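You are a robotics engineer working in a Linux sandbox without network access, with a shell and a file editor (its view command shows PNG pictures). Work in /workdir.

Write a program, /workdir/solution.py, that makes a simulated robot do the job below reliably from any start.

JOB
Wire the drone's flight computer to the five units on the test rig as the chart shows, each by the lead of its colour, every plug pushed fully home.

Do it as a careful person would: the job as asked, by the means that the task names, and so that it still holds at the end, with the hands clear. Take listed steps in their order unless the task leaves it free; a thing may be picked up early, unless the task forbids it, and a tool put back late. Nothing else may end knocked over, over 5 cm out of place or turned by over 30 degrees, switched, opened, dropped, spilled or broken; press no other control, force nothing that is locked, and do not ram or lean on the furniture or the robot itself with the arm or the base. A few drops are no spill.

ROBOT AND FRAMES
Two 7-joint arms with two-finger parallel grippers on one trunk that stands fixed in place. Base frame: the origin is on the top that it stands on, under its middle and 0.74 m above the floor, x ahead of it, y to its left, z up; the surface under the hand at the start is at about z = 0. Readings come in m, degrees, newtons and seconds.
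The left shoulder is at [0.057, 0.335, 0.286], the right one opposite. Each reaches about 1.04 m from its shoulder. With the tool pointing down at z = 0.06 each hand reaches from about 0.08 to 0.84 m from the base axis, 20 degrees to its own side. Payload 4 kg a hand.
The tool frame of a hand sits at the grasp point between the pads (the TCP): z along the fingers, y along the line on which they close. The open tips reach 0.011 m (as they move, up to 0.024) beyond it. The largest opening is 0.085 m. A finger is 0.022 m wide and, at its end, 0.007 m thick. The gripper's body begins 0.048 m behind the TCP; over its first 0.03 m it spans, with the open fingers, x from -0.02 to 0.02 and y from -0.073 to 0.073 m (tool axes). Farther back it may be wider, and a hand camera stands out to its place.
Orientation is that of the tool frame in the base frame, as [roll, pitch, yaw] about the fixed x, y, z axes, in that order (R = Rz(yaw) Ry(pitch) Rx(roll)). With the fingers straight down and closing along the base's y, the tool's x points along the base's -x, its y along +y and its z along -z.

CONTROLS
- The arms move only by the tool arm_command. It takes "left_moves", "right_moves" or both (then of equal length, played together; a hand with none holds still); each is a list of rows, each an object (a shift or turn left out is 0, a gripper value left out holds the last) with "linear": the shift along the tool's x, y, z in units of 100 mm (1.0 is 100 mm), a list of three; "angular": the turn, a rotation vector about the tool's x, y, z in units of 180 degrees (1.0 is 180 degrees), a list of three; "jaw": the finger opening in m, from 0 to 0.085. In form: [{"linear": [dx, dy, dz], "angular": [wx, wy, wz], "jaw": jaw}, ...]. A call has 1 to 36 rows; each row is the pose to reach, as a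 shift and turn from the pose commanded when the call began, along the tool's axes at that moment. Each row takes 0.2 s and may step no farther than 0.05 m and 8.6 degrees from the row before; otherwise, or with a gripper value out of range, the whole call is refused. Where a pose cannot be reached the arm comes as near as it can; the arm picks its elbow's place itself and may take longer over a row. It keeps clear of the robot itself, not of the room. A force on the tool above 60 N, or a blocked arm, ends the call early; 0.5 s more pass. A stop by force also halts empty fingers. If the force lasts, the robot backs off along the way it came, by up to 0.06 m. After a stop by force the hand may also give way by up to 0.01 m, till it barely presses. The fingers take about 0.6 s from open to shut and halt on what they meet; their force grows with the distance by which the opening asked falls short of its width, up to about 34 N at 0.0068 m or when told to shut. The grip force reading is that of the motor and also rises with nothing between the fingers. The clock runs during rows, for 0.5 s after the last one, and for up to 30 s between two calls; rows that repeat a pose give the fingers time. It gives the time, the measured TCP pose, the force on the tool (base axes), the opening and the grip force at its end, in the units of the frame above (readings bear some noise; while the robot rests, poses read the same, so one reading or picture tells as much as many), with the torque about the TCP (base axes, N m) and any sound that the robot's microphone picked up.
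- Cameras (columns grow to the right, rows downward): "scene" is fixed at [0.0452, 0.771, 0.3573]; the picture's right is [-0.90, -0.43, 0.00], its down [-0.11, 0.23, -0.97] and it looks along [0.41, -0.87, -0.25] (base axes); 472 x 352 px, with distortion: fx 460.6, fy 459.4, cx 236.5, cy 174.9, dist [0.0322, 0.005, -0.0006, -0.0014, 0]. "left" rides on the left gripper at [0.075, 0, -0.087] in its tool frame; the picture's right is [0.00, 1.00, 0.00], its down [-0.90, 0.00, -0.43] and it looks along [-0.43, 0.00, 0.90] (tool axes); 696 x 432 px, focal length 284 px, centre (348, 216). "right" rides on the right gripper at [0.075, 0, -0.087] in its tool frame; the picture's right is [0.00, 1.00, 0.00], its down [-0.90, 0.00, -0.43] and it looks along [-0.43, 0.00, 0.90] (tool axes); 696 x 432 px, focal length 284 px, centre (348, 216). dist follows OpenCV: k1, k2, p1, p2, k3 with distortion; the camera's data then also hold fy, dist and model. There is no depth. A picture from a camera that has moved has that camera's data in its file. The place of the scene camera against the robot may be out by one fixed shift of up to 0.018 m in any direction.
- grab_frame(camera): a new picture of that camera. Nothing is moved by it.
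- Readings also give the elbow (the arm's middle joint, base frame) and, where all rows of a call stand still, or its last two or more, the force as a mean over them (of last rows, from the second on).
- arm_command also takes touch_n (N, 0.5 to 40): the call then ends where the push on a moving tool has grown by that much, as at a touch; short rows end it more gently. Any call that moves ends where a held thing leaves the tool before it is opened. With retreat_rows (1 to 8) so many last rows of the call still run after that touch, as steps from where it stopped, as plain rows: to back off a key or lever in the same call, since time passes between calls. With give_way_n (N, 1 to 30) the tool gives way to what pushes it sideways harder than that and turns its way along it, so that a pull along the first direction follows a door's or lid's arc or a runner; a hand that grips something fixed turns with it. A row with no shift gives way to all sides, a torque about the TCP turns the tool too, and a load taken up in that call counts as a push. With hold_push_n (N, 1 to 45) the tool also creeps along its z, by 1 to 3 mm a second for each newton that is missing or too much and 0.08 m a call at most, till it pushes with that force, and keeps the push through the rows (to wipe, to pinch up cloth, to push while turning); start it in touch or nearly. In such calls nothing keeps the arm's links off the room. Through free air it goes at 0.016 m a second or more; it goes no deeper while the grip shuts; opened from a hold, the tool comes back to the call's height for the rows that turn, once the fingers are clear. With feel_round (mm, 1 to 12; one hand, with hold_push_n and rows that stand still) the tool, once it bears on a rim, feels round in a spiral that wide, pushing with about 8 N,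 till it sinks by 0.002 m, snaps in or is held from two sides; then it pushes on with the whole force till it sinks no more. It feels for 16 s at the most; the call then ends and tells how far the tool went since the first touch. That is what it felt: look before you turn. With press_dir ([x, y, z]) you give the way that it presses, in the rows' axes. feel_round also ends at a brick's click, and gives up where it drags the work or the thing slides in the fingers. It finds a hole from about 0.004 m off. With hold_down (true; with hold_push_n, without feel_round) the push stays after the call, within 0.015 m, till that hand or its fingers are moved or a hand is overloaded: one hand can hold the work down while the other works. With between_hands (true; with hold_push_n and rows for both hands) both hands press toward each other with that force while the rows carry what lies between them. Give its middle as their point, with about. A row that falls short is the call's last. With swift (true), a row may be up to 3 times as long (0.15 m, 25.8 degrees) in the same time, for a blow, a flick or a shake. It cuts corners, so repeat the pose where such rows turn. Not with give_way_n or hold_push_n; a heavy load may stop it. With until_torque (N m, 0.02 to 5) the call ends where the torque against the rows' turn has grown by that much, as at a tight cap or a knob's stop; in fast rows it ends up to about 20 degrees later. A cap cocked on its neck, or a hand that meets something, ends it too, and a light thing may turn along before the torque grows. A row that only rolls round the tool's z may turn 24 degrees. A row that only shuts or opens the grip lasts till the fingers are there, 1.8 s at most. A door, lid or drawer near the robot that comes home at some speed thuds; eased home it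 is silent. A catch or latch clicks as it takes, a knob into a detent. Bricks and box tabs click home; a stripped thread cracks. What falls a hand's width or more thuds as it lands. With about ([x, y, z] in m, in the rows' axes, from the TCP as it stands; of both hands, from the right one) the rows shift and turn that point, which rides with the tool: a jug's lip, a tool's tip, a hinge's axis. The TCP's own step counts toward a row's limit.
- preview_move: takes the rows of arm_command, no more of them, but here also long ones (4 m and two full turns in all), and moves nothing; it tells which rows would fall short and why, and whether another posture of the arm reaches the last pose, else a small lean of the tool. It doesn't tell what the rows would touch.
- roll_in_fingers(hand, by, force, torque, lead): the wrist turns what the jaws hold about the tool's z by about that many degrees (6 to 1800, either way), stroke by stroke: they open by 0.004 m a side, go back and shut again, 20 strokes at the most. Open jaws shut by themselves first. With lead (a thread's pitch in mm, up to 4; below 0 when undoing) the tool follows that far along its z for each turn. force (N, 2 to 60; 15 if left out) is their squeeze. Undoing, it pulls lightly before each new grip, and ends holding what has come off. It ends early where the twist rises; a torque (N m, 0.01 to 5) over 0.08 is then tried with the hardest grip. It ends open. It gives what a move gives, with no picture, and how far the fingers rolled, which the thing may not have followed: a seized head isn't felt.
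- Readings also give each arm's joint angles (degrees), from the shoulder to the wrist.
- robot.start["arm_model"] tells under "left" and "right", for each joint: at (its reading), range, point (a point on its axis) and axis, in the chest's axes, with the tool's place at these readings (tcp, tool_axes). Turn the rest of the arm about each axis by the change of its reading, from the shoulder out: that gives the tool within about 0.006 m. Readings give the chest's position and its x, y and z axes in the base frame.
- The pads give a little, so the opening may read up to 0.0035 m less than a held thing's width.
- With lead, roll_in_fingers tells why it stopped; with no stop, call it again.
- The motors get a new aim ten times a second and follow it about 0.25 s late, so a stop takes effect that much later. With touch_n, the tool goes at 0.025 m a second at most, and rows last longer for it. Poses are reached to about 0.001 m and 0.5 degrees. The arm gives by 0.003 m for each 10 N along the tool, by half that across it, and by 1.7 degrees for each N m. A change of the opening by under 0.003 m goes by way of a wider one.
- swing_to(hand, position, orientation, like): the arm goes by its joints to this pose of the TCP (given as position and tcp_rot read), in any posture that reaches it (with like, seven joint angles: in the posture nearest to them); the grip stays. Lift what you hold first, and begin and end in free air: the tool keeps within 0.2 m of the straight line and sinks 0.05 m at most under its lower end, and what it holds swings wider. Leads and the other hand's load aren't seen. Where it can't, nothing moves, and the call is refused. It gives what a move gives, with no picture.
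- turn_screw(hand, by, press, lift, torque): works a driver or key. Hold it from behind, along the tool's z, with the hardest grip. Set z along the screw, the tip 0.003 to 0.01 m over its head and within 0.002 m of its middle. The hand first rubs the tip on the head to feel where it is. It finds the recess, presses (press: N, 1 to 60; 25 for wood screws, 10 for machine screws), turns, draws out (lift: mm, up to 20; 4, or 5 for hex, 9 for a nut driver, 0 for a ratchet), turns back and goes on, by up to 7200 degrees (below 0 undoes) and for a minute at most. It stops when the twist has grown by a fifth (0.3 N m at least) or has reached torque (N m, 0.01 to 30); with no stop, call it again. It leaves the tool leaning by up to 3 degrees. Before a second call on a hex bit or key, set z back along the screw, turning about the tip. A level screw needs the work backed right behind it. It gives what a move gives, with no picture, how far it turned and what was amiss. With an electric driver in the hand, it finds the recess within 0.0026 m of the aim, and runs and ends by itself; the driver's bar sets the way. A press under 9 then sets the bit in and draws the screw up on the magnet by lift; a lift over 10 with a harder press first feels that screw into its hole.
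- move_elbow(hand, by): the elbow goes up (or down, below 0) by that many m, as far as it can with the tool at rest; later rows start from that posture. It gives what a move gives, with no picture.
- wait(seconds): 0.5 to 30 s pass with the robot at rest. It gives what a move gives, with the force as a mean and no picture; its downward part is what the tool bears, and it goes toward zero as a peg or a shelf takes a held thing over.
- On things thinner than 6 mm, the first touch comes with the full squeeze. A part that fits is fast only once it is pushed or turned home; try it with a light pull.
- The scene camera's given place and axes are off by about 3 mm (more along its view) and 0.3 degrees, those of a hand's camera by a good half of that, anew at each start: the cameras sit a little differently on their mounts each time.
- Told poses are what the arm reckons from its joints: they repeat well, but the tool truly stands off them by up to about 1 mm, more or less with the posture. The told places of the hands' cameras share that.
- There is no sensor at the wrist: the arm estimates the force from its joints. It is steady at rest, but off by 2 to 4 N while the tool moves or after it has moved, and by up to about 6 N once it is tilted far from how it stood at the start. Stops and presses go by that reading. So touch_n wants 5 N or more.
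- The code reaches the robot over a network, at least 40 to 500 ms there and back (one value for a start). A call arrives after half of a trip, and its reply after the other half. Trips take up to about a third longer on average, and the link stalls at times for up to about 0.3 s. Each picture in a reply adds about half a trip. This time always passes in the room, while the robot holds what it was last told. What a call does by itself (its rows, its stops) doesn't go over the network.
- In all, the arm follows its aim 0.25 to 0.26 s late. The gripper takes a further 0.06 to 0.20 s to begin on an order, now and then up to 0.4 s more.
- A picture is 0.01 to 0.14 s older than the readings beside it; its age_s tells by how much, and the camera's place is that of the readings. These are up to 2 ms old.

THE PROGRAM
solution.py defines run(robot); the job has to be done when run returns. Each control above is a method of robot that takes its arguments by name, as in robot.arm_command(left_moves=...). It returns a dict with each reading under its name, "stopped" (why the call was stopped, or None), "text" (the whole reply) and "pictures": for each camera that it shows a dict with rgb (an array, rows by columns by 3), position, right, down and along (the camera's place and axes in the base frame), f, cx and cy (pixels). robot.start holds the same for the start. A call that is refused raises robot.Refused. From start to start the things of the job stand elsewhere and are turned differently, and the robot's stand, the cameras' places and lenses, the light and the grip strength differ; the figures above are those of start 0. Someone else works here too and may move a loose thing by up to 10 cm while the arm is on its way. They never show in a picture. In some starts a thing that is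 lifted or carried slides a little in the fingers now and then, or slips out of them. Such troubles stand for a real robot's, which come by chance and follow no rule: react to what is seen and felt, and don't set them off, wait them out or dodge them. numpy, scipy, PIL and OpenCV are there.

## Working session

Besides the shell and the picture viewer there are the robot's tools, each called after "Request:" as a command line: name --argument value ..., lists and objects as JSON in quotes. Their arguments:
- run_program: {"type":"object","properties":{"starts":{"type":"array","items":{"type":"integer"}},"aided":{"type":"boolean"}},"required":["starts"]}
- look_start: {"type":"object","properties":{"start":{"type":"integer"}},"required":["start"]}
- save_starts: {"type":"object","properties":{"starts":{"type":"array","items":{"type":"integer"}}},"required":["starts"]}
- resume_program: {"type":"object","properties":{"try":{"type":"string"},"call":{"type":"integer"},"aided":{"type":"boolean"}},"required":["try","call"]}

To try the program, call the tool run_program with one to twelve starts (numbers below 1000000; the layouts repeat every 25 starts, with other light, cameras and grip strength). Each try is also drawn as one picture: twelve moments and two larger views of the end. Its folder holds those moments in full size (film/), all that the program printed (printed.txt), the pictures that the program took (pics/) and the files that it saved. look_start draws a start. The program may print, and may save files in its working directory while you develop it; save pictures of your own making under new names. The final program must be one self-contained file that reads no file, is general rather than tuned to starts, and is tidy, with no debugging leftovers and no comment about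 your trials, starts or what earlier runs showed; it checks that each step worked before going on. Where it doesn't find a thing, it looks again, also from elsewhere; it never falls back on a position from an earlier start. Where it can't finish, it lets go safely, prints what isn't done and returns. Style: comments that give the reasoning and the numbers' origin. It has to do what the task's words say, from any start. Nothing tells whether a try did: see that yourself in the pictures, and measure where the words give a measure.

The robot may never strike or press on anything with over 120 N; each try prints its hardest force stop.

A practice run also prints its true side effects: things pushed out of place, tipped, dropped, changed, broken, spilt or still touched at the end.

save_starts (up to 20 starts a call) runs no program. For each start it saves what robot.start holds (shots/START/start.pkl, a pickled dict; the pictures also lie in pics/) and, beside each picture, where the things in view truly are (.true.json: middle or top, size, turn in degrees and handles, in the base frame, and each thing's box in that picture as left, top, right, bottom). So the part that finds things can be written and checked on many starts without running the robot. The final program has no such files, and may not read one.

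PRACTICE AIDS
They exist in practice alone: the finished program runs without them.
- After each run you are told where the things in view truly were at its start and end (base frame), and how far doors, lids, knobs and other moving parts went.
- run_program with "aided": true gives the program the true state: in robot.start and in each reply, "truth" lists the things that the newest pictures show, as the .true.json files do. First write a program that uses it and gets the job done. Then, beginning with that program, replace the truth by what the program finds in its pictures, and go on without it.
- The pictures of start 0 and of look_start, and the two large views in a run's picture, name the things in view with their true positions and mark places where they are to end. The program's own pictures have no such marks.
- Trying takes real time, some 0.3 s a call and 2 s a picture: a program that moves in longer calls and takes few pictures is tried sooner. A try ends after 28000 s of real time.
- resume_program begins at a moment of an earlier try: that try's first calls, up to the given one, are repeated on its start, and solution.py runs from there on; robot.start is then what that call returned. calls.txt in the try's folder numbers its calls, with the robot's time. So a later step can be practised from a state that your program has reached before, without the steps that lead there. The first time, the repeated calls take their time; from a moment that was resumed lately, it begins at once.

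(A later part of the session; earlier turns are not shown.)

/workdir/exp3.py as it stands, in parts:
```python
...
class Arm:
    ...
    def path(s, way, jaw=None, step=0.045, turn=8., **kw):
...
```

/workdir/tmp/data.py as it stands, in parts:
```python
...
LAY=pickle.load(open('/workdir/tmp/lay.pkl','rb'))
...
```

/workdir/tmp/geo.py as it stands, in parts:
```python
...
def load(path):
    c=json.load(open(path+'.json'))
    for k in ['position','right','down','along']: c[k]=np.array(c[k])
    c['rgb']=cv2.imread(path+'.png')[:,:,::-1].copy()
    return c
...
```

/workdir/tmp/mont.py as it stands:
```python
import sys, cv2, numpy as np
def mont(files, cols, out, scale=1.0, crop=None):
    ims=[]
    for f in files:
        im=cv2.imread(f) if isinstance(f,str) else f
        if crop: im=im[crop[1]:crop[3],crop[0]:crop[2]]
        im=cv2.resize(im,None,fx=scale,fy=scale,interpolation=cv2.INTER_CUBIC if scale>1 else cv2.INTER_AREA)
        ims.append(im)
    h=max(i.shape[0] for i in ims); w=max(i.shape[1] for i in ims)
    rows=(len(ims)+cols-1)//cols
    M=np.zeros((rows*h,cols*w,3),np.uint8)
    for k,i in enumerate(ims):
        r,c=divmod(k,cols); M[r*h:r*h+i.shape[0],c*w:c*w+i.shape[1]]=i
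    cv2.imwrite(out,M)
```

```bash
cd /workdir; cat src/e_plan.py src/f_job.py src/z_dev.py
```

```text
# ---------------------------------------------------------------------------------- planning

SPAN = 0.35         # plugs farther apart than this pull on each other: the cable is 0.38 long
STAND_OFF = 0.010   # gap between nose and socket at the last look; the rig's place is known to 0.003
HOVER = 0.075       # the hand looks at a plug from this far up its axis, where the fingers don't hide it

# turn: the tool's yaw against the plug's (the shutting pads square up to 20 degrees; 180 is from the
# front); back: how far behind the body's middle the pads' middle lies
Grasp = namedtuple('Grasp', 'arm turn lean back')
Move = namedtuple('Move', 'plug grasp socket spot height')     # to a socket, or else to a spot (a Plug)


def reverse(grasp):
    return 180 if abs(grasp.turn) > 90 else 0


def opening(plug, turn, play=0.005):
    """The jaw that clears a plug lying askew by turn, with some play on either side."""
    shape = SHAPE[plug.colour]
    skew = np.radians(abs(wrap(2 * turn)) / 2)
    return (shape.height if plug.on_edge else shape.width) + BODY * np.sin(skew) + 2 * play


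def grasp_pose(plug, grasp, gap=0.0015):
    """The pose at which the pads flank the plug and their lowest corner is gap above the table."""
    yaw, lean = wrap(plug.yaw + grasp.turn), np.radians(grasp.lean)
    xy = plug.xy - grasp.back * heading(plug.yaw) - 0.021 * np.sin(lean) * heading(yaw)
    return np.array([*xy, gap + TIP * np.cos(lean) + 0.011 * abs(np.sin(lean)), yaw, grasp.lean])


def hover_pose(pose):
    return pose - np.r_[HOVER * tool_axes(*pose[3:])[:, 2], 0, 0]


def socket_pose(socket, colour, back, above):
    """The pose with the nose just before the socket; above is the TCP's height over the plug's axis."""
    return np.array([-STAND_OFF - SHAPE[colour].tip - back, SOCKET_Y[socket], SOCKET_Z + above, 0, 0])


def socket_xy(socket):
    """Where the middle of a seated plug's body is."""
    return np.array([-0.016, SOCKET_Y[socket]])


def has_room(pose, jaw, seated):
    """Whether the gripper can come down to a pose without meeting the rig or a seated plug."""
    # The fingers' outline as (half width, outer half span, place along the tool): pad, linkage, knuckle.
    outline = np.array([(0.011, jaw / 2 + 0.007, TIP), (0.011, jaw / 2 + 0.013, -0.013), (0.0135, jaw / 2 + 0.032, -0.024),
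                        (0.0135, jaw / 2 + 0.039, -0.041), (0.0135, 0.067, -0.068), (0.0195, jaw / 2 + 0.012, -0.018)])
    points = (outline[:, None] * grid([-1, 1], [-1, -0.6, 0.6, 1], [1]).reshape(-1, 3)).reshape(-1, 3)
    camera = grid([0.055, 0.095], [-0.025, 0.025], [-0.065]).reshape(-1, 3)
    x, y, z = (pose[:3] + np.vstack([points, camera]) @ tool_axes(*pose[3:]).T).T
    # The boxes are up to 0.065 high; the dome, the camera bar and the aerial stand a little back on them.
    beside = (y > RIG_Y[0]) & (y < RIG_Y[1])
    hits = beside & (((x > -0.003) & (z < 0.069)) | ((x > 0.003) & (z < 0.097)) | ((x > 0.04) & (z < 0.14)))
    for socket in seated:
        hits |= (x > -0.044) & (np.abs(y - SOCKET_Y[socket]) < 0.011) & (z < 0.046)
    return not hits.any()


def footprint(xy, yaw, along, across):
    """A patch of places about each pose, as an array (poses, places, 2)."""
    patch = grid(along, across).reshape(-1, 2)
    ahead = heading(np.atleast_1d(yaw)).T[:, None]
    return np.atleast_2d(xy)[:, None] + patch[:, :1] * ahead + patch[:, 1:] * ahead[..., ::-1] * [-1, 1]


class Planner:
    """Chooses the next move from one survey."""

    def __init__(self, arms, maps, plugs, seated):
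        self.arms, self.maps, self.plugs, self.seated = arms, maps, plugs, seated

    def loose(self, colour):
        return [plug for plug in self.plugs if plug.colour == colour]

    def empty(self, colour):
        return [socket for socket in CHART[colour] if socket not in self.seated]

    def partner(self, plug):
        """The lead's other plug if that is loose too."""
        return next((other for other in self.loose(plug.colour) if other is not plug), None)

    def far_end(self, plug):
        """Where the lead's other end is, loose or seated."""
        ends = [socket_xy(socket) for socket in CHART[plug.colour] if socket in self.seated]
        partner = self.partner(plug)
        return ends[0] if ends else (partner or plug).xy

    def in_the_way(self, plug, xy):
        """Other leads' loose plugs that the cable would sweep or come to lie on if the plug went to xy."""
        # A cable leaves its plug straight back and has turned away after 0.15 at most. Plugs between the
        # path and the rig count too, since their cables cross it, and so do those right beside the goal.
        corners = np.float32([plug.xy, plug.xy - 0.15 * heading(plug.yaw), [0, plug.xy[1]],
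                              xy - [0.12, 0], [0, xy[1] - 0.02], [0, xy[1] + 0.02]])
        hull = cv2.convexHull(corners)
        return [other for other in self.plugs if other.colour != plug.colour
                and cv2.pointPolygonTest(hull, tuple(map(float, other.xy)), True) > -0.028]

    def upsets_partner(self, plug, xy):
        """Passing over the loose other end twists the cable a full turn, which can roll that plug over."""
        partner = self.partner(plug)
        if partner is None:
            return False
        before, after = plug.xy[1] - partner.xy[1], xy[1] - partner.xy[1]
        return before * after < 0 or abs(after) < 0.03

    def is_safe(self, colour, xy, margin):
        """Whether places are clear of the loops that will be laid before this colour's turn."""
        safe = np.ones(np.shape(xy)[:-1], bool)
        side = margin + 0.02 * (xy[..., 0] > -0.06)     # close to the rig the fingers need room beside a seated plug
        for earlier in list(CHART)[:list(CHART).index(colour)]:
            if self.empty(earlier):
                low, high = sorted(SOCKET_Y[socket] for socket in CHART[earlier])
                safe &= (xy[..., 1] < low - side) | (xy[..., 1] > high + side) | (xy[..., 0] < -0.18 - margin)
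        return safe

    def grasps(self, plug, plain=False):
        """The grasps within reach and clear of the rig, simplest first. A plain one can go on to a socket."""
        turns = (0, -10, 10, -20, 20) if plain else (0, -10, 10, -20, 20, 180, 160, -160)
        leans = (0,) if plain else (0, -12, 12, -24, 24)
        options = [Grasp(arm, turn, lean, back) for arm in self.arms for turn in turns for lean in leans
                   for back in (0.002, 0.007)]
        options.sort(key=lambda g: abs(wrap(2 * g.turn)) / 2 + reverse(g) / 4 + abs(g.lean) + 1000 * g.back)
        return [grasp for grasp in options if self.fits(plug, grasp)]

    def fits(self, plug, grasp):
        pose = grasp_pose(plug, grasp)
        return (grasp.arm.reaches(pose) and grasp.arm.reaches(hover_pose(pose))
                and has_room(pose, opening(plug, grasp.turn), self.seated))

    def serves(self, arm, socket, colour):
        return arm.reaches(socket_pose(socket, colour, -STAND_OFF, 0.04))

    def to_socket(self, plug, socket):
        """The move straight into the socket, if one arm can make it without dragging the other plug."""
        xy = socket_xy(socket)
        if plug.on_edge or np.linalg.norm(xy - [0.03, 0] - self.far_end(plug)) > SPAN + 0.04:
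            return None
        grasps = [g for g in self.grasps(plug, plain=True) if self.serves(g.arm, socket, plug.colour)]
        if not grasps:
            return None
        # Of equally simple grasps take that of the nearer arm.
        middle = (plug.xy[1] + xy[1]) / 2
        grasp = min(grasps, key=lambda g: abs(g.turn) + 1000 * g.back
                    + 30 * abs(g.arm.body.frame.from_base(g.arm.shoulder)[1] - middle))
        return Move(plug, grasp, socket, None, self.height(plug, xy))

    def height(self, plug, xy):
        """Carry low, unless the cable has to be lifted over loose plugs."""
        return 0.2 if self.in_the_way(plug, xy) else 0.095

    def to_spot(self, plug, cost_of, socket=None):
        """The cheapest move to a clear spot, from which a plain grasp can take the plug on (to the socket)."""
        poses = grid(np.arange(-0.2, -0.045, 0.015), np.arange(-0.54, 0.5, 0.007), [0, -20, 20, -40, 40]).reshape(-1, 3)
        costs = cost_of(poses[:, :2]) + 0.001 * np.abs(poses[:, 2])
        costs[np.linalg.norm(poses[:, :2] - self.far_end(plug), axis=1) > SPAN] = np.inf
        poses, costs = poses[np.isfinite(costs)], costs[np.isfinite(costs)]
        if not len(poses):
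            return None
        costs += self.untidiness(plug, poses)
        grasps = self.grasps(plug)
        best, best_cost = None, 5.0
        for k in np.argsort(costs):
            if costs[k] >= best_cost or not grasps:
                break
            spot = Plug(plug.colour, poses[k, :2], poses[k, 2])
            cost = costs[k] + 0.15 * len(self.in_the_way(plug, spot.xy)) + 0.15 * self.upsets_partner(plug, spot.xy)
            if cost >= best_cost or not any(self.fits(spot, Grasp(arm, 0, 0, 0.002)) for arm in self.arms
                                            if socket is None or self.serves(arm, socket, plug.colour)):
                continue
            for grasp in grasps:
                swing = wrap(spot.yaw + reverse(grasp)) - wrap(plug.yaw + grasp.turn)
                if abs(swing) < 180 and self.fits(spot, grasp._replace(turn=reverse(grasp))):
                    best, best_cost = Move(plug, grasp, None, spot, self.height(plug, spot.xy)), cost
                    break
        return best and (best_cost, best)

    def untidiness(self, plug, poses):
        """What it costs that cables or plugs lie where the plug and the fingers beside it would come down."""
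        places = footprint(poses[:, :2], poses[:, 2], np.arange(-0.028, 0.029, 0.004), np.arange(-0.024, 0.025, 0.004))
        own = cv2.convexHull(np.float32(footprint(plug.xy, plug.yaw, [-0.07, 0.03], [-0.014, 0.014])[0]))
        clutter, seen = 0, 0
        for table in self.maps:
            layer = cv2.dilate(table.clutter, np.ones((5, 5)))
            cv2.fillConvexPoly(layer, ((own - table.low) / table.CELL).astype(np.int32)[..., ::-1].copy(), 0)
            clutter = np.maximum(clutter, table.at(layer, places))
            seen = np.maximum(seen, table.at(table.seen.astype(np.float32), places))
        cost = 0.4 * ramp((clutter > 0.45).sum(1), 0, 8) + 0.005 * (clutter > 0.45).sum(1) + (seen.min(1) < 0.5)
        for other in self.plugs:
            if other is not plug:
                cost += 2 * ramp(np.linalg.norm(poses[:, :2] - other.xy, axis=1), 0.052, 0.04)
        return cost

    def aside(self, colour):
        """A move that gets a lead out of the way of those before it."""
        # Best of all is a socket of its own close by.
        for plug, socket in self.pairs(colour):
            xy = socket_xy(socket)
            if abs(xy[1] - plug.xy[1]) < 0.12 and not self.in_the_way(plug, xy) and not self.upsets_partner(plug, xy):
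                move = self.to_socket(plug, socket)
                if move:
                    return move
        options = []
        for plug in self.loose(colour):
            if self.is_safe(colour, plug.xy, 0.03):
                continue
            # Leave room for the other plug if that has to come along.
            partner = self.partner(plug)
            follows = partner is not None and not self.is_safe(colour, partner.xy, 0.03)
            beside = np.array([0, 0.055 * np.sign(partner.xy[1] - plug.xy[1]) if follows else 0])

            def cost_of(xy):
                safe = self.is_safe(colour, xy, 0.04) & self.is_safe(colour, xy + beside, 0.04)
                return np.where(safe, np.abs(xy[:, 1] - plug.xy[1]) + 1.5 * np.abs(xy[:, 0] + 0.075), np.inf)
            options.append(self.to_spot(plug, cost_of))
        options = [option for option in options if option]
        return min(options, key=lambda option: option[0])[1] if options else None

    def nearer(self, plug, socket):
        """A move to a spot on the way to the socket, where the plug lies well for the next grasp."""
        partner = self.partner(plug)
        goal = SOCKET_Y[socket]
        if partner is None or abs(partner.xy[1] - goal) < SPAN:
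            goal = np.clip(goal, plug.xy[1] - 0.03, plug.xy[1] + 0.03)      # it only needs laying straight

        def cost_of(xy):
            return np.abs(xy[:, 1] - goal) + 0.5 * np.abs(xy[:, 0] + 0.075)
        option = self.to_spot(plug, cost_of, socket) or self.to_spot(plug, cost_of)
        return option and option[1]

    def pairs(self, colour):
        """(plug, socket) for a lead, the least disturbing first."""
        def cost(pair):
            plug, socket = pair
            xy = socket_xy(socket)
            partner = self.partner(plug)
            others = [SOCKET_Y[s] for s in self.empty(colour) if s != socket]
            crossed = partner is not None and (plug.xy[1] - partner.xy[1]) * (xy[1] - others[0]) < 0
            return (0.3 * len(self.blockers(plug, xy)) + self.upsets_partner(plug, xy) + 0.2 * crossed
                    + 0.5 * abs(xy[1] - plug.xy[1]))
        return sorted(((plug, socket) for plug in self.loose(colour) for socket in self.empty(colour)), key=cost)

    def blockers(self, plug, xy):
        return [other for other in self.in_the_way(plug, xy) if not self.is_safe(other.colour, other.xy, 0.03)]

    def next_move(self, colour):
        pairs = self.pairs(colour)
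        if not pairs:
            return None
        plug, socket = pairs[0]
        for blocker in self.blockers(plug, socket_xy(socket)):
            move = self.aside(blocker.colour)
            if move:
                return move
        for other_plug, other_socket in pairs:
            xy = socket_xy(other_socket)
            if other_plug is plug and other_socket == socket or not (
                    self.blockers(other_plug, xy) or self.upsets_partner(other_plug, xy)):
                move = self.to_socket(other_plug, other_socket)
                if move:
                    return move
        # Too far for the cable: the lead walks over, the front plug first and then the other after it.
        partner = self.partner(plug)
        gap = partner and abs(plug.xy[1] - partner.xy[1])
        if partner and abs(partner.xy[1] - SOCKET_Y[socket]) > SPAN and gap > 0.15:
            return self.follow(partner, plug) or self.nearer(plug, socket)
        return self.nearer(plug, socket)

    def follow(self, plug, leader):
        """A move that brings the rear plug up behind the front one."""
        goal = leader.xy[1] + 0.06 * np.sign(plug.xy[1] - leader.xy[1])
        option = self.to_spot(plug, lambda xy: np.abs(xy[:, 1] - goal) + 0.5 * np.abs(xy[:, 0] + 0.075))
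        return option and option[1]


# ---------------------------------------------------------------------------------- the job

LOOKOUT = {'left': [-0.01, 0.17, 0.26, 0, -20], 'right': [-0.01, -0.23, 0.26, 0, -20]}   # camera looks straight down


class Job:
    def __init__(self, robot):
        self.body = Body(robot)
        self.seated = set()

    def rest_pose(self, arm):
        """Up and out to the arm's own side, where it leaves the whole rig to the other arm."""
        return np.array([*self.body.frame.from_base([0.33, 0.53 * arm.sign, 0.33]), 25 * arm.sign, 0])

    def rise(self, arm):
        """A pose straight above the hand, clear of the rig (0.135 high)."""
        pose = arm.aimed
        pose[2] = max(pose[2], 0.17)
        return pose

    def find_rig(self):
        body, arm = self.body, self.body.right
        for hand in body.arms:
            body.straighten(hand, self.rest_pose(hand))
        rough = spot_rig(body.robot.start['pictures']['right']) or spot_rig(body.robot.start['pictures']['left'])
        for x, y in ((0.35, -0.2), (0.35, -0.4), (0.35, 0.0), (0.5, -0.2)):
            if rough is None:
                body.move({arm: [[x, y, 0.38, 0, 0]], body.left: [self.rest_pose(body.left)]}, {arm: 0.085})
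                rough = spot_rig(arm.snapshot())
        for _ in range(3):
            if rough is None:
                return False
            # From straight above, between the open fingers, the orange unit shows its top alone.
            body.frame = rough
            body.move({arm: [[-0.04, SOCKET_Y['PILOT'], 0.26, 0, -20]], body.left: [self.rest_pose(body.left)]}, {arm: 0.085})
            data = arm.snapshot()
            closer = spot_rig(data)
            if closer is not None and np.linalg.norm(closer.origin - rough.origin) < 0.02:
                body.frame = square_up(closer, data)
                return True
            rough = closer
        return False

    def survey(self):
        """Look over the table with both hands; returns the maps and the loose plugs."""
        body = self.body
        body.move({arm: [self.rise(arm), LOOKOUT[arm.side]] for arm in body.arms}, {})
        maps = []
        for arm, (low, high) in ((body.left, (-0.09, 0.56)), (body.right, (-0.6, 0.03))):
            maps.append(TableMap(arm.picture(), (-0.28, low), (0.03, high), self.seated))
        for colour, sockets in CHART.items():
            for socket in self.seated & set(sockets):
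                if not maps[SOCKET_Y[socket] < -0.03].holds(socket, colour):
                    note('not seen in', socket)
                    self.seated.remove(socket)
        plugs = []
        for colour, sockets in CHART.items():
            wanted = len(set(sockets) - self.seated)
            if wanted:
                plugs += distinct([plug for table in maps for plug in table.plugs(colour)])[:wanted]
        return maps, plugs

    def pick(self, move):
        """Look closely, come down round the plug and grip it. Returns the TCP's height over its axis, or None."""
        body, plug, grasp = self.body, move.plug, move.grasp
        arm, other = grasp.arm, body.other(grasp.arm)
        hover = hover_pose(grasp_pose(plug, grasp))
        body.move({arm: [np.r_[hover[:2], 0.17, hover[3:]], hover], other: [self.rest_pose(other)]},
                  {arm: opening(plug, grasp.turn)})
        table = TableMap(arm.picture(), plug.xy - 0.09, plug.xy + 0.09, self.seated)
        close = [p for p in table.plugs(plug.colour) if np.linalg.norm(p.xy - plug.xy) < 0.012]
        if not close or abs(wrap(close[0].yaw - plug.yaw)) > 20:
            note('moved?', close)
            return None
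        plug = close[0]
        note('close', plug)
        jaw = opening(plug, grasp.turn)
        across = np.arange(SHAPE[plug.colour].width / 2 + 0.003, jaw / 2 + 0.008, 0.001)
        pose = grasp_pose(plug, grasp)
        under = table.at(table.clutter, footprint(plug.xy - grasp.back * heading(plug.yaw), pose[3],
                                                  np.arange(-0.012, 0.0121, 0.001), np.r_[-across, across]))
        crowded = (under > 0.5).sum() > 15
        if crowded:
            note('crowded', (under > 0.5).sum())
            pose = grasp_pose(plug, grasp, gap=0.0045)
        pose = arm.corrected(pose)
        arm.move(pose + [0, 0, 0.02, 0, 0], jaw=jaw)
        if not arm.move(pose, step=0.005, touch_n=10) and arm.pose[2] > pose[2] + 0.002:
            note('landed on something', arm.pose - pose)
            return None
        arm.grip(0.0)
        note('grip', arm.opening)
        mark('shut', arm)
        if abs(arm.opening - opening(plug, 0, 0)) > 0.0015:
            arm.grip(jaw)
            return None
        return arm.pose - grasp_pose(plug, grasp)

    def carry(self, arm, goal, height):
        """Lift, cross behind the seated plugs and come down to just above the goal. False if the plug was lost."""
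        start, held = arm.aimed, arm.opening
        up = start + [0, 0, 0.03, 0, 0]
        way = [up]
        for share in (0.15, 0.85):
            pose = start + share * (goal - start)
            pose[0], pose[2] = min(pose[0], -0.07), height
            way.append(pose)
        arm.move(*way, goal + [-0.005, 0, 0.03, 0, 0], step=0.03)
        return arm.opening > held - 0.003

    def lay_down(self, move, extra):
        grasp = move.grasp._replace(turn=reverse(move.grasp))
        arm = grasp.arm
        pose = grasp_pose(move.spot, grasp) + [0, 0, max(extra[2], 0) + 0.0005, 0, 0]
        if self.carry(arm, pose, move.height):
            arm.move(pose + [0, 0, 0.008, 0, 0], step=0.03)
            arm.move(pose, step=0.004, touch_n=10)
            mark('laid', arm)
        arm.grip(opening(move.plug, 0, 0.004))

    def plug_in(self, move, extra):
        arm, colour = move.grasp.arm, move.plug.colour
        shape = SHAPE[colour]
        above = grasp_pose(move.plug, move.grasp)[2] + extra[2] - shape.height / 2
        pose = socket_pose(move.socket, colour, move.grasp.back, above)
        if not self.carry(arm, pose, move.height):
            note('lost')
            return False
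        arm.move(pose, step=0.02)
        offset = socket_offset(arm.picture(), colour, arm.pose[:3] - [0, 0, above])
        if offset is not None:
            pose[1] = arm.pose[1] + offset
        for dy, dz in ((0, 0), (0, 0.002), (0, -0.002), (0.0015, 0), (-0.0015, 0), (0, 0.004), (0, -0.004)):
            target = pose + [0.004, dy, dz, 0, 0]
            for _ in range(3):
                arm.move(arm.corrected(target), step=0.02)
                if np.abs(arm.pose - target)[1:3].max() < 0.0005:
                    break
            self.body.log = ''
            mark('push', arm)
            arm.move(arm.aimed + [STAND_OFF + shape.depth + 0.008, 0, 0, 0, 0], step=0.0015, touch_n=20)
            depth = arm.pose[0] - pose[0] - STAND_OFF
            note('push', dy, dz, round(depth * 1000, 1), 'snap' in self.body.log, ((arm.pose - target)[1:3] * 1000).round(1))
            if 'snap' in self.body.log:
                self.seated.add(move.socket)
                arm.grip(shape.width + 0.005)
                arm.move(arm.aimed + [-0.004, 0, 0.04, 0, 0])
                return True
            arm.move(np.r_[target[0], arm.aimed[1:]], step=0.02)
        spot = Plug(colour, np.array([-0.08, pose[1]]), 0)
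        self.lay_down(move._replace(spot=spot), extra)
        return False

    def work(self):
        if not self.find_rig():
            return
        note('rig', self.body.frame.origin, self.body.frame.axes[1, 0] * 57.3)
        for _ in range(30):
            maps, plugs = self.survey()
            for arm in self.body.arms:
                self.body.straighten(arm, LOOKOUT[arm.side])
            planner = Planner(self.body.arms, maps, plugs, self.seated)
            move = next(filter(None, map(planner.next_move, CHART)), None)
            mark('plan', (plugs, move))
            if move is None:
                return
            extra = self.pick(move)
            if extra is None:
                continue
            if move.socket:
                self.plug_in(move, extra)
            else:
                self.lay_down(move, extra)


def run(robot):
    job = Job(robot)
    job.work()
    body = job.body
    body.move({arm: [job.rise(arm), job.rest_pose(arm)] for arm in body.arms}, {})
    for colour, sockets in CHART.items():
        for socket in sockets:
            if socket not in job.seated:
                print(f'Not done: the {colour} lead is not plugged into {socket}.')

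import pickle, traceback, time
REC=[]; LINES=[]; STATE={}
def fmt(a):
    if isinstance(a,Plug): return f"{a.colour[0]}({a.xy[0]*1e3:.0f},{a.xy[1]*1e3:.0f},{a.yaw:.0f}{'E' if a.on_edge else ''}|{a.score*100:.0f})"
    if isinstance(a,np.ndarray): return np.array2string(a,precision=4,suppress_small=True)
    if isinstance(a,(list,tuple)): return '['+' '.join(map(fmt,a))+']'
    if isinstance(a,(float,np.floating)): return f'{a:.4g}'
    return str(a)
def note(*a): LINES.append('    '+' '.join(map(fmt,a)))
def mark(tag,a):
    if tag=='plan':
        plugs,m=a; STATE['n']=STATE.get('n',-1)+1
        REC.append(dict(tag='plan',plugs=[tuple(p) for p in plugs],pics=STATE['pics'][-2:],frame=(STATE['job'].body.frame.origin,STATE['job'].body.frame.axes),seated=set(STATE['job'].seated),move=m and (tuple(m.plug),m.socket,m.spot and tuple(m.spot)),call=STATE['calls']))
        LINES.append(f"#{STATE['n']} t={STATE.get('clock',0):.0f} c{STATE['calls']} "+(f"{fmt(m.plug)} -> {m.socket or fmt(m.spot)} {m.grasp.arm.side[0]}{fmt(tuple(m.grasp[1:]))} h{m.height}" if m else 'none')+'   | '+' '.join(map(fmt,plugs)))
    elif STATE.get('aided'):
        r=STATE['robot'].grab_frame(camera=a.side); F=a.body.frame; p=a.pose
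        REC.append(dict(tag=tag,pic=r['pictures'][a.side],pose=p,truth=r['truth'],w=a.opening,frame=(F.origin,F.axes)))
        tip=p[:3]+0.02*tool_axes(*p[3:])[:,2]
        for t in r['truth']:
            d=F.from_base(t['centre'])-tip
            if 'plug' in t['name'] and np.linalg.norm(d)<0.015: note(tag,'true',np.r_[d[:2]@heading(p[3]),d[:2]@heading(p[3]+90),d[2]]*1e3//0.1/10,'tilt',t['tilt'],'yaw',round(wrap(2*(t['yaw']+90-p[3]))/2))
class Spy:
    def __init__(s,r): s._r=r
    def __getattr__(s,n):
        f=getattr(s._r,n)
        if n in('start','Refused'): return f
        def g(**k):
            r=f(**k); STATE['calls']+=1
            if n=='grab_frame': STATE['pics'].append(r['pictures'][k['camera']])
            STATE['clock']=r.get('clock',STATE.get('clock',0))
            if n!='grab_frame':
                ex=[l[:150] for l in r['text'].split('\n') if l and not l.startswith(('left_','right_','chest','clock','left joints','right joints','stops so','heard: snap')) and not ('touch_n' in k and 'touch' in l)]
                if ex: note('!',f"c{STATE['calls']}",*ex)
            return r
        return g
def run_dev(robot):
    STATE.update(calls=0,pics=[],aided='truth' in robot.start); STATE['robot']=robot=Spy(robot)
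    init=Job.__init__
    def spy_init(s,r): init(s,r); STATE['job']=s
    Job.__init__=spy_init
    try: run_real(robot)
    except Exception: LINES.append(traceback.format_exc()); print('CRASH')
    open('log.txt','w').write('\n'.join(LINES)+'\n'); pickle.dump(REC,open('rec.pkl','wb'))
    print('cycles',STATE.get('n'),'t',STATE.get('clock'))
run_real=run; run=run_dev
```

```bash
cd /workdir; cat tmp/sv.py; cat tmp/lg.sh; cat tmp/data.py; cat tmp/t_plan.py; ls runs; grep '^#' runs/010_start9/log.txt | cut -c1-150
```

```text
"""sv.py run first last : survey montage"""
import sys,pickle; sys.path.insert(0,'..')
from solution import *
from mont import *
def topview(d,k=0.002,y0=0.5,y1=-0.56,x0=0.03,x1=-0.29):
    F=Frame(); F.origin,F.axes=d['frame']
    ys=np.arange(y0,y1,-k); pts=grid(np.arange(x0,x1,-k),ys,[0.005])[:,:,0]
    a=[]
    for c in d['pics'][:2]:
        c=dict(c); c['rgb']=cv2.GaussianBlur(c['rgb'],(0,0),max(0.3,k/0.003)); a.append(np.exp(Picture(c,F).log_colour(pts))-4)
    im=np.where((ys>-0.03)[None,:,None],a[0],a[-1]).clip(0,255).astype(np.uint8)[:,:,::-1].copy()
    px=lambda xy:(int((y0-xy[1])/k),int((x0-xy[0])/k))
    m=d['move']
    if m:
        cv2.circle(im,px(m[0][1]),int(0.024/k),(255,0,255),1); cv2.drawMarker(im,px(socket_xy(m[1]) if m[1] else m[2][1]),(255,0,255),cv2.MARKER_CROSS,8)
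    return im
if __name__=='__main__':
    D=[d for d in pickle.load(open(f'../runs/{sys.argv[1]}/rec.pkl','rb')) if d['tag']=='plan']
    idx=eval(sys.argv[2]); kw=eval('dict('+(sys.argv[3] if len(sys.argv)>3 else '')+')'); ims=[]
    for i in idx:
        if i<len(D): im=topview(D[i],**kw); cv2.putText(im,str(i%len(D)),(3,im.shape[0]-4),0,0.5,(255,255,255)); ims.append(im)
    mont(ims,max(1,1620//ims[0].shape[1]),'m1.png')
#!/bin/bash
# lg.sh run from to : compact log
python3 - "$@" <<'P'
import sys,re
L=open(f'/workdir/runs/{sys.argv[1]}/log.txt').read().split('\n')
a=int(sys.argv[2]) if len(sys.argv)>2 else -1; b=int(sys.argv[3]) if len(sys.argv)>3 else 99
n=-1; out=''
for l in L:
    if l.startswith('#'):
        n=int(l[1:].split()[0]); l=l.split('   |')[0] if '-a' not in sys.argv else l
        if a<=n<=b: out+='\n'+l
    elif a<=n<=b and l.strip() and 'changed by as much' not in l:
        l=l.strip().replace('the force on the tool passed its limit at 60 N','60N').replace('(the readings are from after the stop)','').replace('the commanded pose is now the mea','').replace('stopped in ','').replace(' true ','T').replace(' tilt ','t').replace(' yaw ','y')
        out+=' ; '+re.sub(r'\s+',' ',l)[:130]
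print(out)
P
import pickle,json,sys,glob,numpy as np,cv2
LAY=pickle.load(open('/workdir/tmp/lay.pkl','rb'))
def starts():
    for s in range(25):
        st=pickle.load(open(f'/workdir/shots/{s}/start.pkl','rb'))
        for cam in ('left','right'):
            yield f's{s}{cam[0]}',s,st['pictures'][cam],json.load(open(f'/workdir/shots/{s}/pics/000_{cam}.true.json'))['things']
def runs(tags,pat='00[89]*'):
    for f in sorted(glob.glob(f'/workdir/runs/{pat}/data.pkl')):
        s=int(f.split('start')[1].split('/')[0])
        for i,d in enumerate(pickle.load(open(f,'rb'))):
            if d['tag'] in tags: yield f"{f.split('/')[3]}:{i}",s,d['pic'],d['truth']
import sys,time; sys.path.insert(0,'..')
from solution import *
from data import LAY
import pickle
class FakeMap:
    CELL=0.001; low=np.array([-0.28,-0.6]); clutter=np.zeros((310,1160),np.float32); seen=np.ones((310,1160),bool); at=TableMap.at
st=pickle.load(open('../shots/0/start.pkl','rb'))
class R: start=st
for s in map(int,sys.argv[1:]) if sys.argv[1:] else range(25):
    fx,yc,P=LAY[s]; b=Body(R); b.frame=Frame(fx,yc)
    plugs=[Plug(c,np.array(p[:2])-[fx,yc],y) for c,p,y in P]; seated=set(); out=[]; t0=time.time()
    if len(plugs)<10: continue
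    for k in range(30):
        pl=Planner(b.arms,[FakeMap()],plugs,seated); m=next(filter(None,map(pl.next_move,CHART)),None)
        if not m: break
        plugs=[p for p in plugs if p is not m.plug]
        g=m.grasp; x=(f"{g.arm.side[0].upper()}"+(f"t{g.turn}" if g.turn else '')+(f"l{g.lean}" if g.lean else '')+('^' if m.height>0.1 else ''))
        if m.socket: seated.add(m.socket); out.append(f"{m.socket.replace(' ','')[:4]}{x}")
        else: plugs.append(m.spot); out.append(f"{m.plug.colour[0]}({m.spot.xy[0]*100:.0f},{m.spot.xy[1]*100:.0f}){x}")
    print(s,len(out),len(seated),f'{time.time()-t0:.0f}s',' '.join(out))
002_start1
004_start0
005_start0
006_start0
007_start0
008_start12
008_start16
008_start20
008_start5
009_start0
009_start12
009_start16
010_start0
010_start16
010_start9
#0 t=9 c5 y(-100,-66,19|87) -> y(-50,-8,0|100) l[0 0 0.002] h0.2   | r(-50,-127,-27|98) r(-23,-78,-25|96) y(-119,-14,20|91) y(-100,-66,19|87) b(-68,14
#1 t=29 c19 r(-22,-78,-24|96) -> DC IN r[20 0 0.007] h0.2   | r(-50,-127,-27|98) r(-22,-78,-24|96) y(-55,-10,11|91) y(-92,12,-1|91) b(-68,146,23|99) b
#2 t=54 c37 w(-58,-268,-21|88) -> w(-80,-456,0|100) r[0 0 0.002] h0.095   | r(-51,-128,-21|96) y(-55,-10,11|91) y(-92,12,-1|90) b(-68,146,25|99) b(-44
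#3 t=72 c51 w(-39,-225,34|90) -> w(-65,-400,-20|100) r[-10 0 0.002] h0.095   | r(-51,-127,-20|97) y(-56,-10,11|91) y(-94,12,-7|91) b(-68,146,24|99) b(
#4 t=91 c65 r(-51,-127,-21|98) -> POWER r[0 0 0.002] h0.095   | r(-51,-127,-21|98) y(-94,11,-7|91) y(-56,-10,13|90) b(-68,146,24|98) b(-44,94,24|98) w
#5 t=116 c82 y(-56,-10,11|91) -> LIDAR r[0 0 0.002] h0.095   | y(-56,-10,11|91) y(-93,12,0|90) b(-68,146,23|99) b(-44,94,24|98) w(-68,-402,-22E|80) w(
#6 t=141 c99 y(-87,2,61|98) -> LAN r[0 0 0.002] h0.095   | y(-87,2,61|98) b(-68,146,23|99) b(-44,94,24|98) w(-68,-401,-21E|82) w(-66,-447,-18E|77) g(-
#7 t=168 c116 b(-44,94,24|99) -> USB 1 l[0 0 0.002] h0.095   | b(-68,146,23|99) b(-44,94,24|99) w(-68,-402,-22E|81) w(-66,-446,-19E|76) g(-74,262,13|9
#8 t=192 c135 g(-86,319,14|91) -> g(-80,391,0|100) l[0 -12 0.002] h0.095   | b(-67,146,21|98) w(-67,-402,-21E|83) w(-66,-447,-18E|76) g(-73,262,13|94)
#9 t=209 c149 g(-72,264,-8|95) -> g(-80,335,0|100) l[0 0 0.002] h0.095   | b(-68,146,20|99) w(-68,-401,-22E|79) w(-66,-447,-18E|78) g(-72,264,-8|95) g
#10 t=227 c163 b(-68,146,20|99) -> CAMERA l[0 0 0.002] h0.095   | b(-68,146,20|99) w(-67,-401,-19E|82) w(-65,-447,-18E|77) g(-82,336,5|93) g(-81,395,1
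#11 t=249 c180 w(-67,-402,-22E|81) -> w(-50,-155,0|100) r[0 0 0.002] h0.095   | w(-67,-402,-22E|81) w(-66,-447,-18E|76) g(-82,337,5|93) g(-81,395,10|8
#12 t=268 c194 w(-74,-429,-56|86) -> w(-50,-218,0|100) r[0 0 0.002] h0.095   | w(-43,-158,33|98) w(-74,-429,-56|86) g(-82,336,4|93) g(-81,395,10|90)
#13 t=287 c208 w(-47,-162,21|99) -> RADIO r[0 0 0.002] h0.095   | w(-47,-162,21|99) w(-51,-220,0|99) g(-81,337,6|92) g(-81,395,10|89)
#14 t=313 c227 w(-83,-166,-74|89) -> USB 2 r[0 0 0.002] h0.095   | w(-83,-166,-74|89) g(-82,337,6|92) g(-81,395,10|90)
#15 t=369 c267 g(-82,336,4|92) -> g(-65,111,0|100) l[0 0 0.002] h0.095   | g(-82,336,4|92) g(-81,395,10|88)
#16 t=386 c281 g(-67,112,-14|98) -> USB-C l[0 0 0.002] h0.095   | g(-67,112,-14|98) g(-84,382,53|92)
#17 t=408 c298 g(-107,262,64|74) -> PILOT r[0 0 0.002] h0.095   | g(-107,262,64|74)
#18 t=433 c315 b(-80,80,120|97) -> USB 1 l[0 0 0.002] h0.095   | b(-80,80,120|97) b(-135,-108,148E|82) w(-22,140,13E|76)
#19 t=508 c365 b(-144,-84,-163|93) -> USB 1 r[0 0 0.002] h0.095   | b(-91,129,66|94) b(-144,-84,-163|93) w(-22,143,18|96)
#20 t=536 c376 b(-160,-81,175|98) -> USB 1 l[-10 0 0.002] h0.095   | b(-160,-81,175|98) b(-93,128,68|97) w(-23,143,16|96)
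#21 t=556 c386 b(-160,-80,170|97) -> USB 1 l[0 0 0.002] h0.095   | b(-92,128,68|97) b(-160,-80,170|97) w(-22,143,18|96)
#22 t=575 c396 b(-160,-80,172|98) -> USB 1 l[-10 0 0.002] h0.095   | b(-160,-80,172|98) b(-92,128,68|96) w(-22,143,18|94)
#23 t=594 c406 b(-159,-81,168|97) -> USB 1 l[0 0 0.002] h0.095   | b(-159,-81,168|97) b(-92,128,68|96) w(-22,144,18|96)
#24 t=613 c416 b(-159,-81,172|96) -> USB 1 l[-10 0 0.002] h0.095   | b(-92,128,68|96) b(-159,-81,172|96) w(-22,143,18|96)
#25 t=633 c426 b(-159,-81,166|96) -> USB 1 l[0 0 0.002] h0.095   | b(-159,-81,166|96) b(-92,128,68|96) w(-22,143,19|95)
#26 t=652 c436 b(-160,-81,170|96) -> USB 1 l[0 0 0.002] h0.095   | b(-160,-81,170|96) b(-92,128,68|95) w(-22,143,16|96)
#27 t=671 c446 b(-160,-82,171|96) -> USB 1 l[0 0 0.002] h0.095   | b(-160,-82,171|96) b(-92,128,68|95) w(-23,143,16|95)
#28 t=690 c456 b(-160,-83,171|96) -> USB 1 l[0 0 0.002] h0.095   | b(-160,-83,171|96) b(-92,128,68|96) w(-22,143,18|95)
#29 t=709 c466 b(-160,-83,171|97) -> USB 1 l[0 0 0.002] h0.095   | b(-160,-83,171|97) b(-92,128,68|95) w(-22,144,18|95)
```

```bash
cd /workdir/tmp; python3 sv.py 010_start9 "range(12,20)"; ls -la m1.png
```

```text
-rw-r--r-- 1 agent agent 785888 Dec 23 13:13 m1.png
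```

View /workdir/tmp/m1.png

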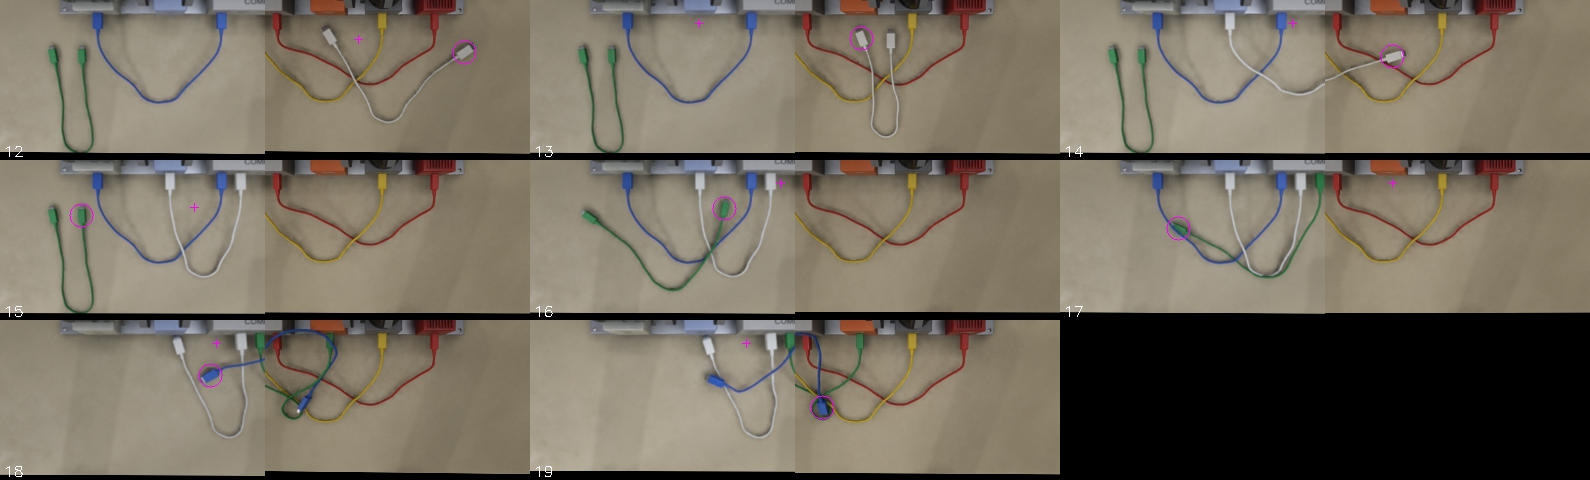

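```bash
cd /workdir/tmp; ./lg.sh 010_start9 16 17 | cut -c1-900; cat mont.py; python3 - <<'P'
import pickle,sys; sys.path.insert(0,'..')
from mont import *
D=pickle.load(open('../runs/010_start9/rec.pkl','rb'))
n=-1; ims=[]
for d in D:
    if d['tag']=='plan': n+=1
    elif n==17: ims.append(d['pic']['rgb'][:,100:600,::-1].copy()); print(d['tag'])
mont(ims[:3],3,'m1.png')
P
```

```text
#16 t=386 c281 g(-67,112,-14|98) -> USB-C l[0 0 0.002] h0.095 ; close g(-65,112,-15|99) ; grip 0.0141 ; shutT[-1. 0.1 0.7]t82y0 ; socket 0.8 2.4 0.9 0.78 ; pushT[-2. 0.3 0.8]t83y0 ; push 0 0 8.7 True [-0.1 0.4]
#17 t=408 c298 g(-107,262,64|74) -> PILOT r[0 0 0.002] h0.095 ; close g(-105,260,65|76) ; grip 0.0141 ; shutT[ 1.3 0.2 -0.8]t91y0 ; ! c305 heard: pop, pop, pop ; socket 0.6 -1.6 -1.1 1.28 ; pushT[ 0.8 0.3 -1.3]t91y1 ; push 0 0 6.1 True [-0.5 -0.4] ; not seen in CAMERA ; not seen in USB 1 ; not seen in RADIO
import sys, cv2, numpy as np
def mont(files, cols, out, scale=1.0, crop=None):
    ims=[]
    for f in files:
        im=cv2.imread(f) if isinstance(f,str) else f
        if crop: im=im[crop[1]:crop[3],crop[0]:crop[2]]
        im=cv2.resize(im,None,fx=scale,fy=scale,interpolation=cv2.INTER_CUBIC if scale>1 else cv2.INTER_AREA)
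        ims.append(im)
    h=max(i.shape[0] for i in ims); w=max(i.shape[1] for i in ims)
    rows=(len(ims)+cols-1)//cols
    M=np.zeros((rows*h,cols*w,3),np.uint8)
    for k,i in enumerate(ims):
        r,c=divmod(k,cols); M[r*h:r*h+i.shape[0],c*w:c*w+i.shape[1]]=i
    cv2.imwrite(out,M)
shut
push
```

View /workdir/tmp/m1.png

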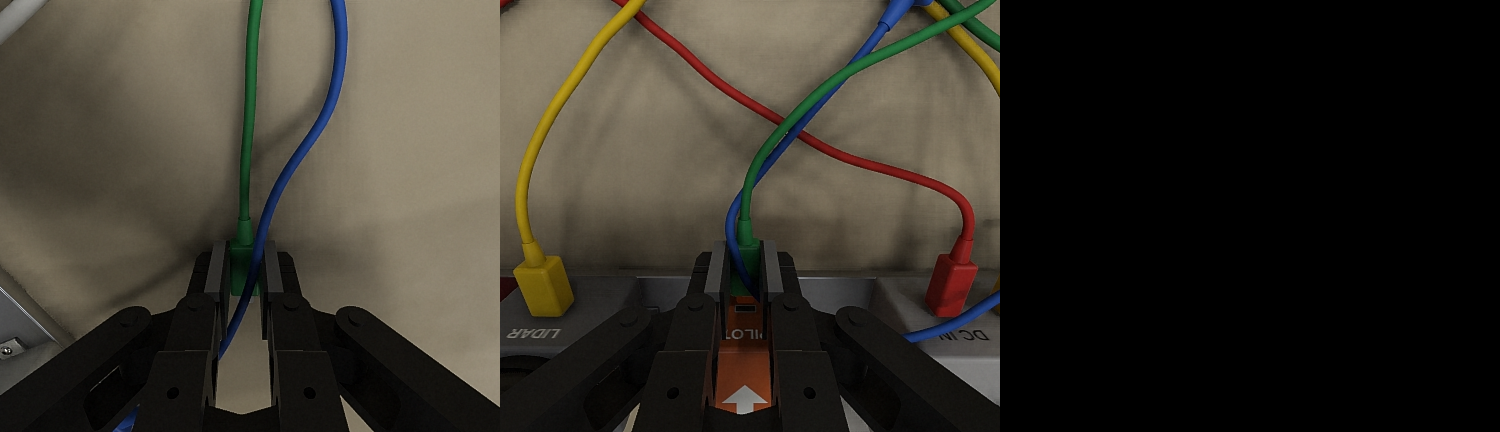

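```bash
cd /workdir; ls runs/010_start9 runs/010_start9/film | head -50; cat tmp/kin.py | head -60; python3 -c "
import sys; sys.path.insert(0,'tmp')
from data import LAY
import numpy as np
for s in range(25):
    fx,yc,P=LAY[s]; print(s,round(fx,2),round(yc,2),' '.join(f'{c[0]}({(p[0]-fx)*100:.0f},{(p[1]-yc)*100:.0f},{y:.0f})' for c,p,y in sorted(P,key=lambda q:q[1][1])))
"
```

```text
runs/010_start9:
calls.txt
film
film.png
log.txt
pics
printed.txt
rec.pkl
solution.py

runs/010_start9/film:
00_0s.png
01_35s.png
02_60s.png
03_96s.png
04_122s.png
05_175s.png
06_220s.png
07_309s.png
08_383s.png
09_531s.png
10_626s.png
11_728s.png
import pickle,numpy as np
from scipy.spatial.transform import Rotation as Rot
def fk(M,q):
    R=np.eye(3); t=np.zeros(3); pts=[]
    for a,p,d in zip(M['axis'],M['point'],np.radians(np.array(q)-M['at'])):
        pts.append(R@p+t)
        a=np.array(a)/np.linalg.norm(a); Q=Rot.from_rotvec(a*d).as_matrix(); p=np.array(p)
        t=t+R@(p-Q@p); R=R@Q
    return R@M['tcp']+t+[0,0,0.286], R@np.array(M['tool_axes']).T, np.array(pts)+[0,0,0.286]
0 0.45 -0.01 w(-3,-30,-2) w(-3,-24,-2) r(-12,-19,-15) r(-11,-14,-15) y(-3,-6,10) y(-4,-1,10) b(-12,7,-14) b(-8,10,-20) g(-10,22,22) g(-12,27,27)
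1 0.45 -0.06 w(-13,-30,26) w(-16,-25,26) r(-10,-19,12) r(-11,-14,12) y(-6,-5,-33) y(-3,-0,-33) b(-14,13,-2) b(-14,18,-2) g(-4,30,-9) g(-4,36,-9)
2 0.45 0.04 w(-7,-28,-32) w(-4,-24,-32) r(-19,-7,-1) y(-8,-4,6) r(-19,-2,0) y(-8,2,6) b(-4,18,30) g(-17,22,15) b(-7,22,30) g(-18,27,15)
3 0.45 -0.01 w(-11,-33,0) w(-11,-27,0) r(-7,-21,-37) r(-4,-17,-37) y(-8,-3,35) y(-11,2,33) b(-8,6,-3) b(-8,12,-3) g(-8,28,5) g(-8,33,5)
4 0.45 -0.06 w(-4,-21,-1) r(-10,-17,3) w(-4,-15,-1) r(-11,-12,3) y(-9,-1,-8) y(-8,4,-8) b(-4,15,4) b(-5,21,4) g(-12,29,-5) g(-12,35,-5)
5 0.45 0.04 w(-13,-29,-27) w(-10,-24,-27) r(-18,-11,-35) r(-15,-7,-35) y(-3,5,19) y(-4,10,19) b(-14,12,19) b(-15,17,19) g(-3,32,6) g(-4,37,6)
6 0.45 0.09 w(-13,-33,-17) w(-11,-28,-17) r(-4,-22,0) r(-4,-16,0) y(-4,2,-3) b(-14,8,25) y(-4,8,-3) b(-16,13,25) g(-4,24,8) g(-5,29,8)
7 0.45 -0.01 w(-9,-29,9) w(-9,-24,9) r(-14,-16,25) r(-16,-12,14) y(-6,-8,33) y(-9,-3,27) b(-8,8,-13) b(-7,13,-13) g(-2,33,37) g(-6,37,37)
8 0.45 -0.01 w(-20,-27,-9) w(-19,-22,-9) r(-10,-19,23) r(-12,-14,23) y(-7,-6,36) y(-11,-1,36) b(-5,8,25) b(-7,14,25) g(-13,22,-19) g(-11,28,-19)
9 0.4 -0.01 w(-6,-27,-21) w(-4,-22,-21) r(-5,-13,-29) r(-2,-8,-29) y(-10,-7,21) y(-12,-1,21) b(-4,9,25) b(-7,14,25) g(-8,26,13) g(-9,31,13)
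10 0.45 -0.01 w(-19,-30,-17) w(-17,-25,-17) r(-4,-19,-10) r(-3,-13,-10) y(-12,-5,-18) y(-10,0,-15) b(-16,8,10) b(-15,13,11) g(-10,22,-13) g(-9,27,-13)
11 0.45 0.04 w(-4,-34,4) w(-4,-28,4) r(-9,-18,-30) r(-6,-13,-30) y(-9,-0,-39) y(-5,4,-39) b(-11,14,19) b(-16,22,34) g(-6,30,8) g(-6,35,8)
12 0.4 -0.06 w(-7,-32,-6) w(-7,-26,-6) r(-6,-15,-19) r(-4,-10,-19) y(-9,2,6) y(-10,8,6) b(-10,14,-12) b(-9,20,-12) g(-7,29,-37) g(-3,33,-37)
13 0.4 -0.01 w(-18,-28,-14) w(-17,-22,-14) r(-9,-19,21) r(-11,-14,21) y(-9,-0,-16) b(-16,0,4) y(-7,5,-19)
14 0.45 -0.06 w(-14,-34,-32) w(-11,-29,-32) r(-3,-19,-1) r(-3,-13,-1) y(-5,-0,13) y(-6,5,13) b(-12,13,9) b(-13,18,9) g(-16,24,-15) g(-14,30,-15)
15 0.4 -0.01 w(-8,-33,-1) w(-8,-27,-1) r(-12,-13,-4) r(-12,-9,-1) y(-5,4,30) y(-8,9,31) b(-4,13,1) b(-4,18,1) g(-11,30,-31) g(-8,34,-31)
16 0.4 -0.11 w(-7,-23,-21) w(-5,-18,-21) y(-8,-9,6) r(-16,-5,-3) y(-9,-3,6) r(-16,1,-3) b(-15,8,-35) b(-12,13,-35) g(-10,30,11) g(-11,35,11)
17 0.4 -0.06 w(-6,-27,21) w(-8,-22,21) r(-3,-14,15) r(-4,-9,15) y(-5,-2,-3) y(-5,4,-3) b(-11,8,-23) b(-9,14,-23) g(-3,31,31) g(-6,36,31)
18 0.45 -0.01 w(-10,-26,12) w(-11,-21,12) r(-18,-6,-18) y(-4,-5,-13) r(-16,-1,-17) y(-3,0,-13) b(-13,12,-19) b(-11,17,-19) g(-12,25,-3) g(-11,31,-3)
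19 0.45 -0.01 w(-19,-26,-5) w(-18,-21,-5) r(-4,-15,-3) r(-3,-9,-3) y(-10,-9,-8) y(-9,-4,-8) b(-6,8,6) b(-6,13,6) g(-2,25,11) g(-3,30,11)
20 0.4 -0.06 w(-5,-21,-11) w(-4,-15,-11) r(-15,-12,-2) y(-7,-8,-13) r(-15,-6,1) y(-5,-2,-13) b(-3,17,32) b(-6,21,32) g(-6,32,-25) g(-4,37,-25)
21 0.45 0.04 w(-8,-28,-24) w(-5,-23,-27) r(-7,-18,10) r(-8,-12,10) y(-12,1,-19) y(-10,6,-19) b(-11,14,5) b(-11,20,5) g(-10,25,8) g(-11,31,8)
22 0.45 0.04 w(-7,-23,-30) w(-4,-18,-30) r(-17,-11,-6) r(-16,-5,-6) y(-7,4,-12) y(-6,9,-12) b(-6,18,-25) b(-3,23,-25) g(-12,28,-20) g(-10,34,-20)
23 0.45 -0.01 w(-7,-32,-31) w(-4,-27,-31) r(-8,-12,-23) r(-6,-7,-23) y(-4,-2,5) y(-5,4,6) b(-13,7,-9) b(-12,11,-10) g(-15,25,31) g(-18,29,31)
24 0.45 -0.11 w(-7,-28,4) w(-8,-23,4) r(-8,-17,-22) r(-6,-12,-21) y(-7,-6,1) y(-6,-1,-1) b(-4,11,-17) b(-2,16,-17) g(-11,29,-34) g(-8,34,-34)
```

View /workdir/runs/010_start9/film/07_309s.png

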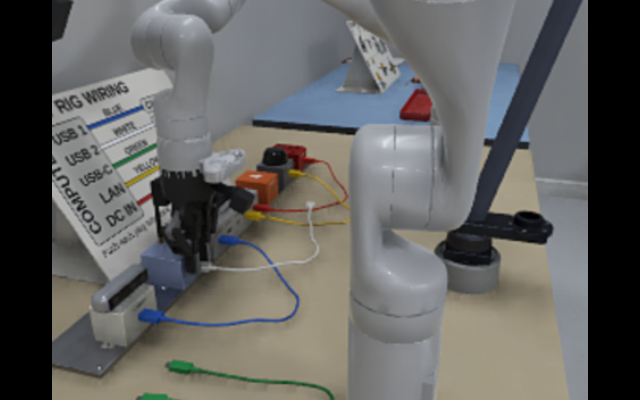

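```bash
cd /workdir; head -30 runs/010_start0/calls.txt | cut -c1-200; grep -h '!' runs/010_start*/log.txt | sed 's/c[0-9]* //' | cut -c1-420 | sed 's/[0-9]\+/N/g' | sort | uniq -c | sort -rn | head -20
```

```text
1 2.2 s arm_command
2 2.4 s grab_frame
3 6.6 s arm_command
4 6.8 s grab_frame
5 7.1 s grab_frame
6 11.2 s arm_command
7 11.4 s grab_frame
8 12.7 s arm_command
9 14.4 s arm_command
10 15.7 s arm_command
11 15.9 s grab_frame
12 18.4 s arm_command
13 19.3 s arm_command
14 20.4 s arm_command
15 20.6 s grab_frame
16 21.8 s arm_command
17 25.0 s arm_command
18 25.2 s grab_frame
19 25.6 s grab_frame
20 30.1 s arm_command
21 30.2 s grab_frame
22 31.7 s arm_command
23 33.4 s arm_command
24 34.7 s arm_command
25 34.9 s grab_frame
26 37.1 s arm_command
27 38.2 s arm_command
28 38.3 s grab_frame
29 39.3 s arm_command
30 39.5 s grab_frame
     94     ! stopped in row N (right hand): the force on the tool changed by as much as was asked; the commanded pose now lies on the row's line, as far along as 
     15     ! stopped in row N (left hand): the force on the tool changed by as much as was asked; the commanded pose now lies on the row's line, as far along as t
      9     ! heard: thud
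      2     ! stopped in row N (right hand): the held thing left the tool; the commanded pose is now the measured one
      2     ! stopped in row N (left hand): the force on the tool passed its limit at N N (the readings are from after the stop); the commanded pose is now the mea
      1     ! right hand out of reach, approached as far as the arm can: row N (row N: joint N, N at its end (N is at the shoulder); short by N.N m and N.N degree
      1     ! heard: pop, pop, pop
      1     ! heard: pop
```

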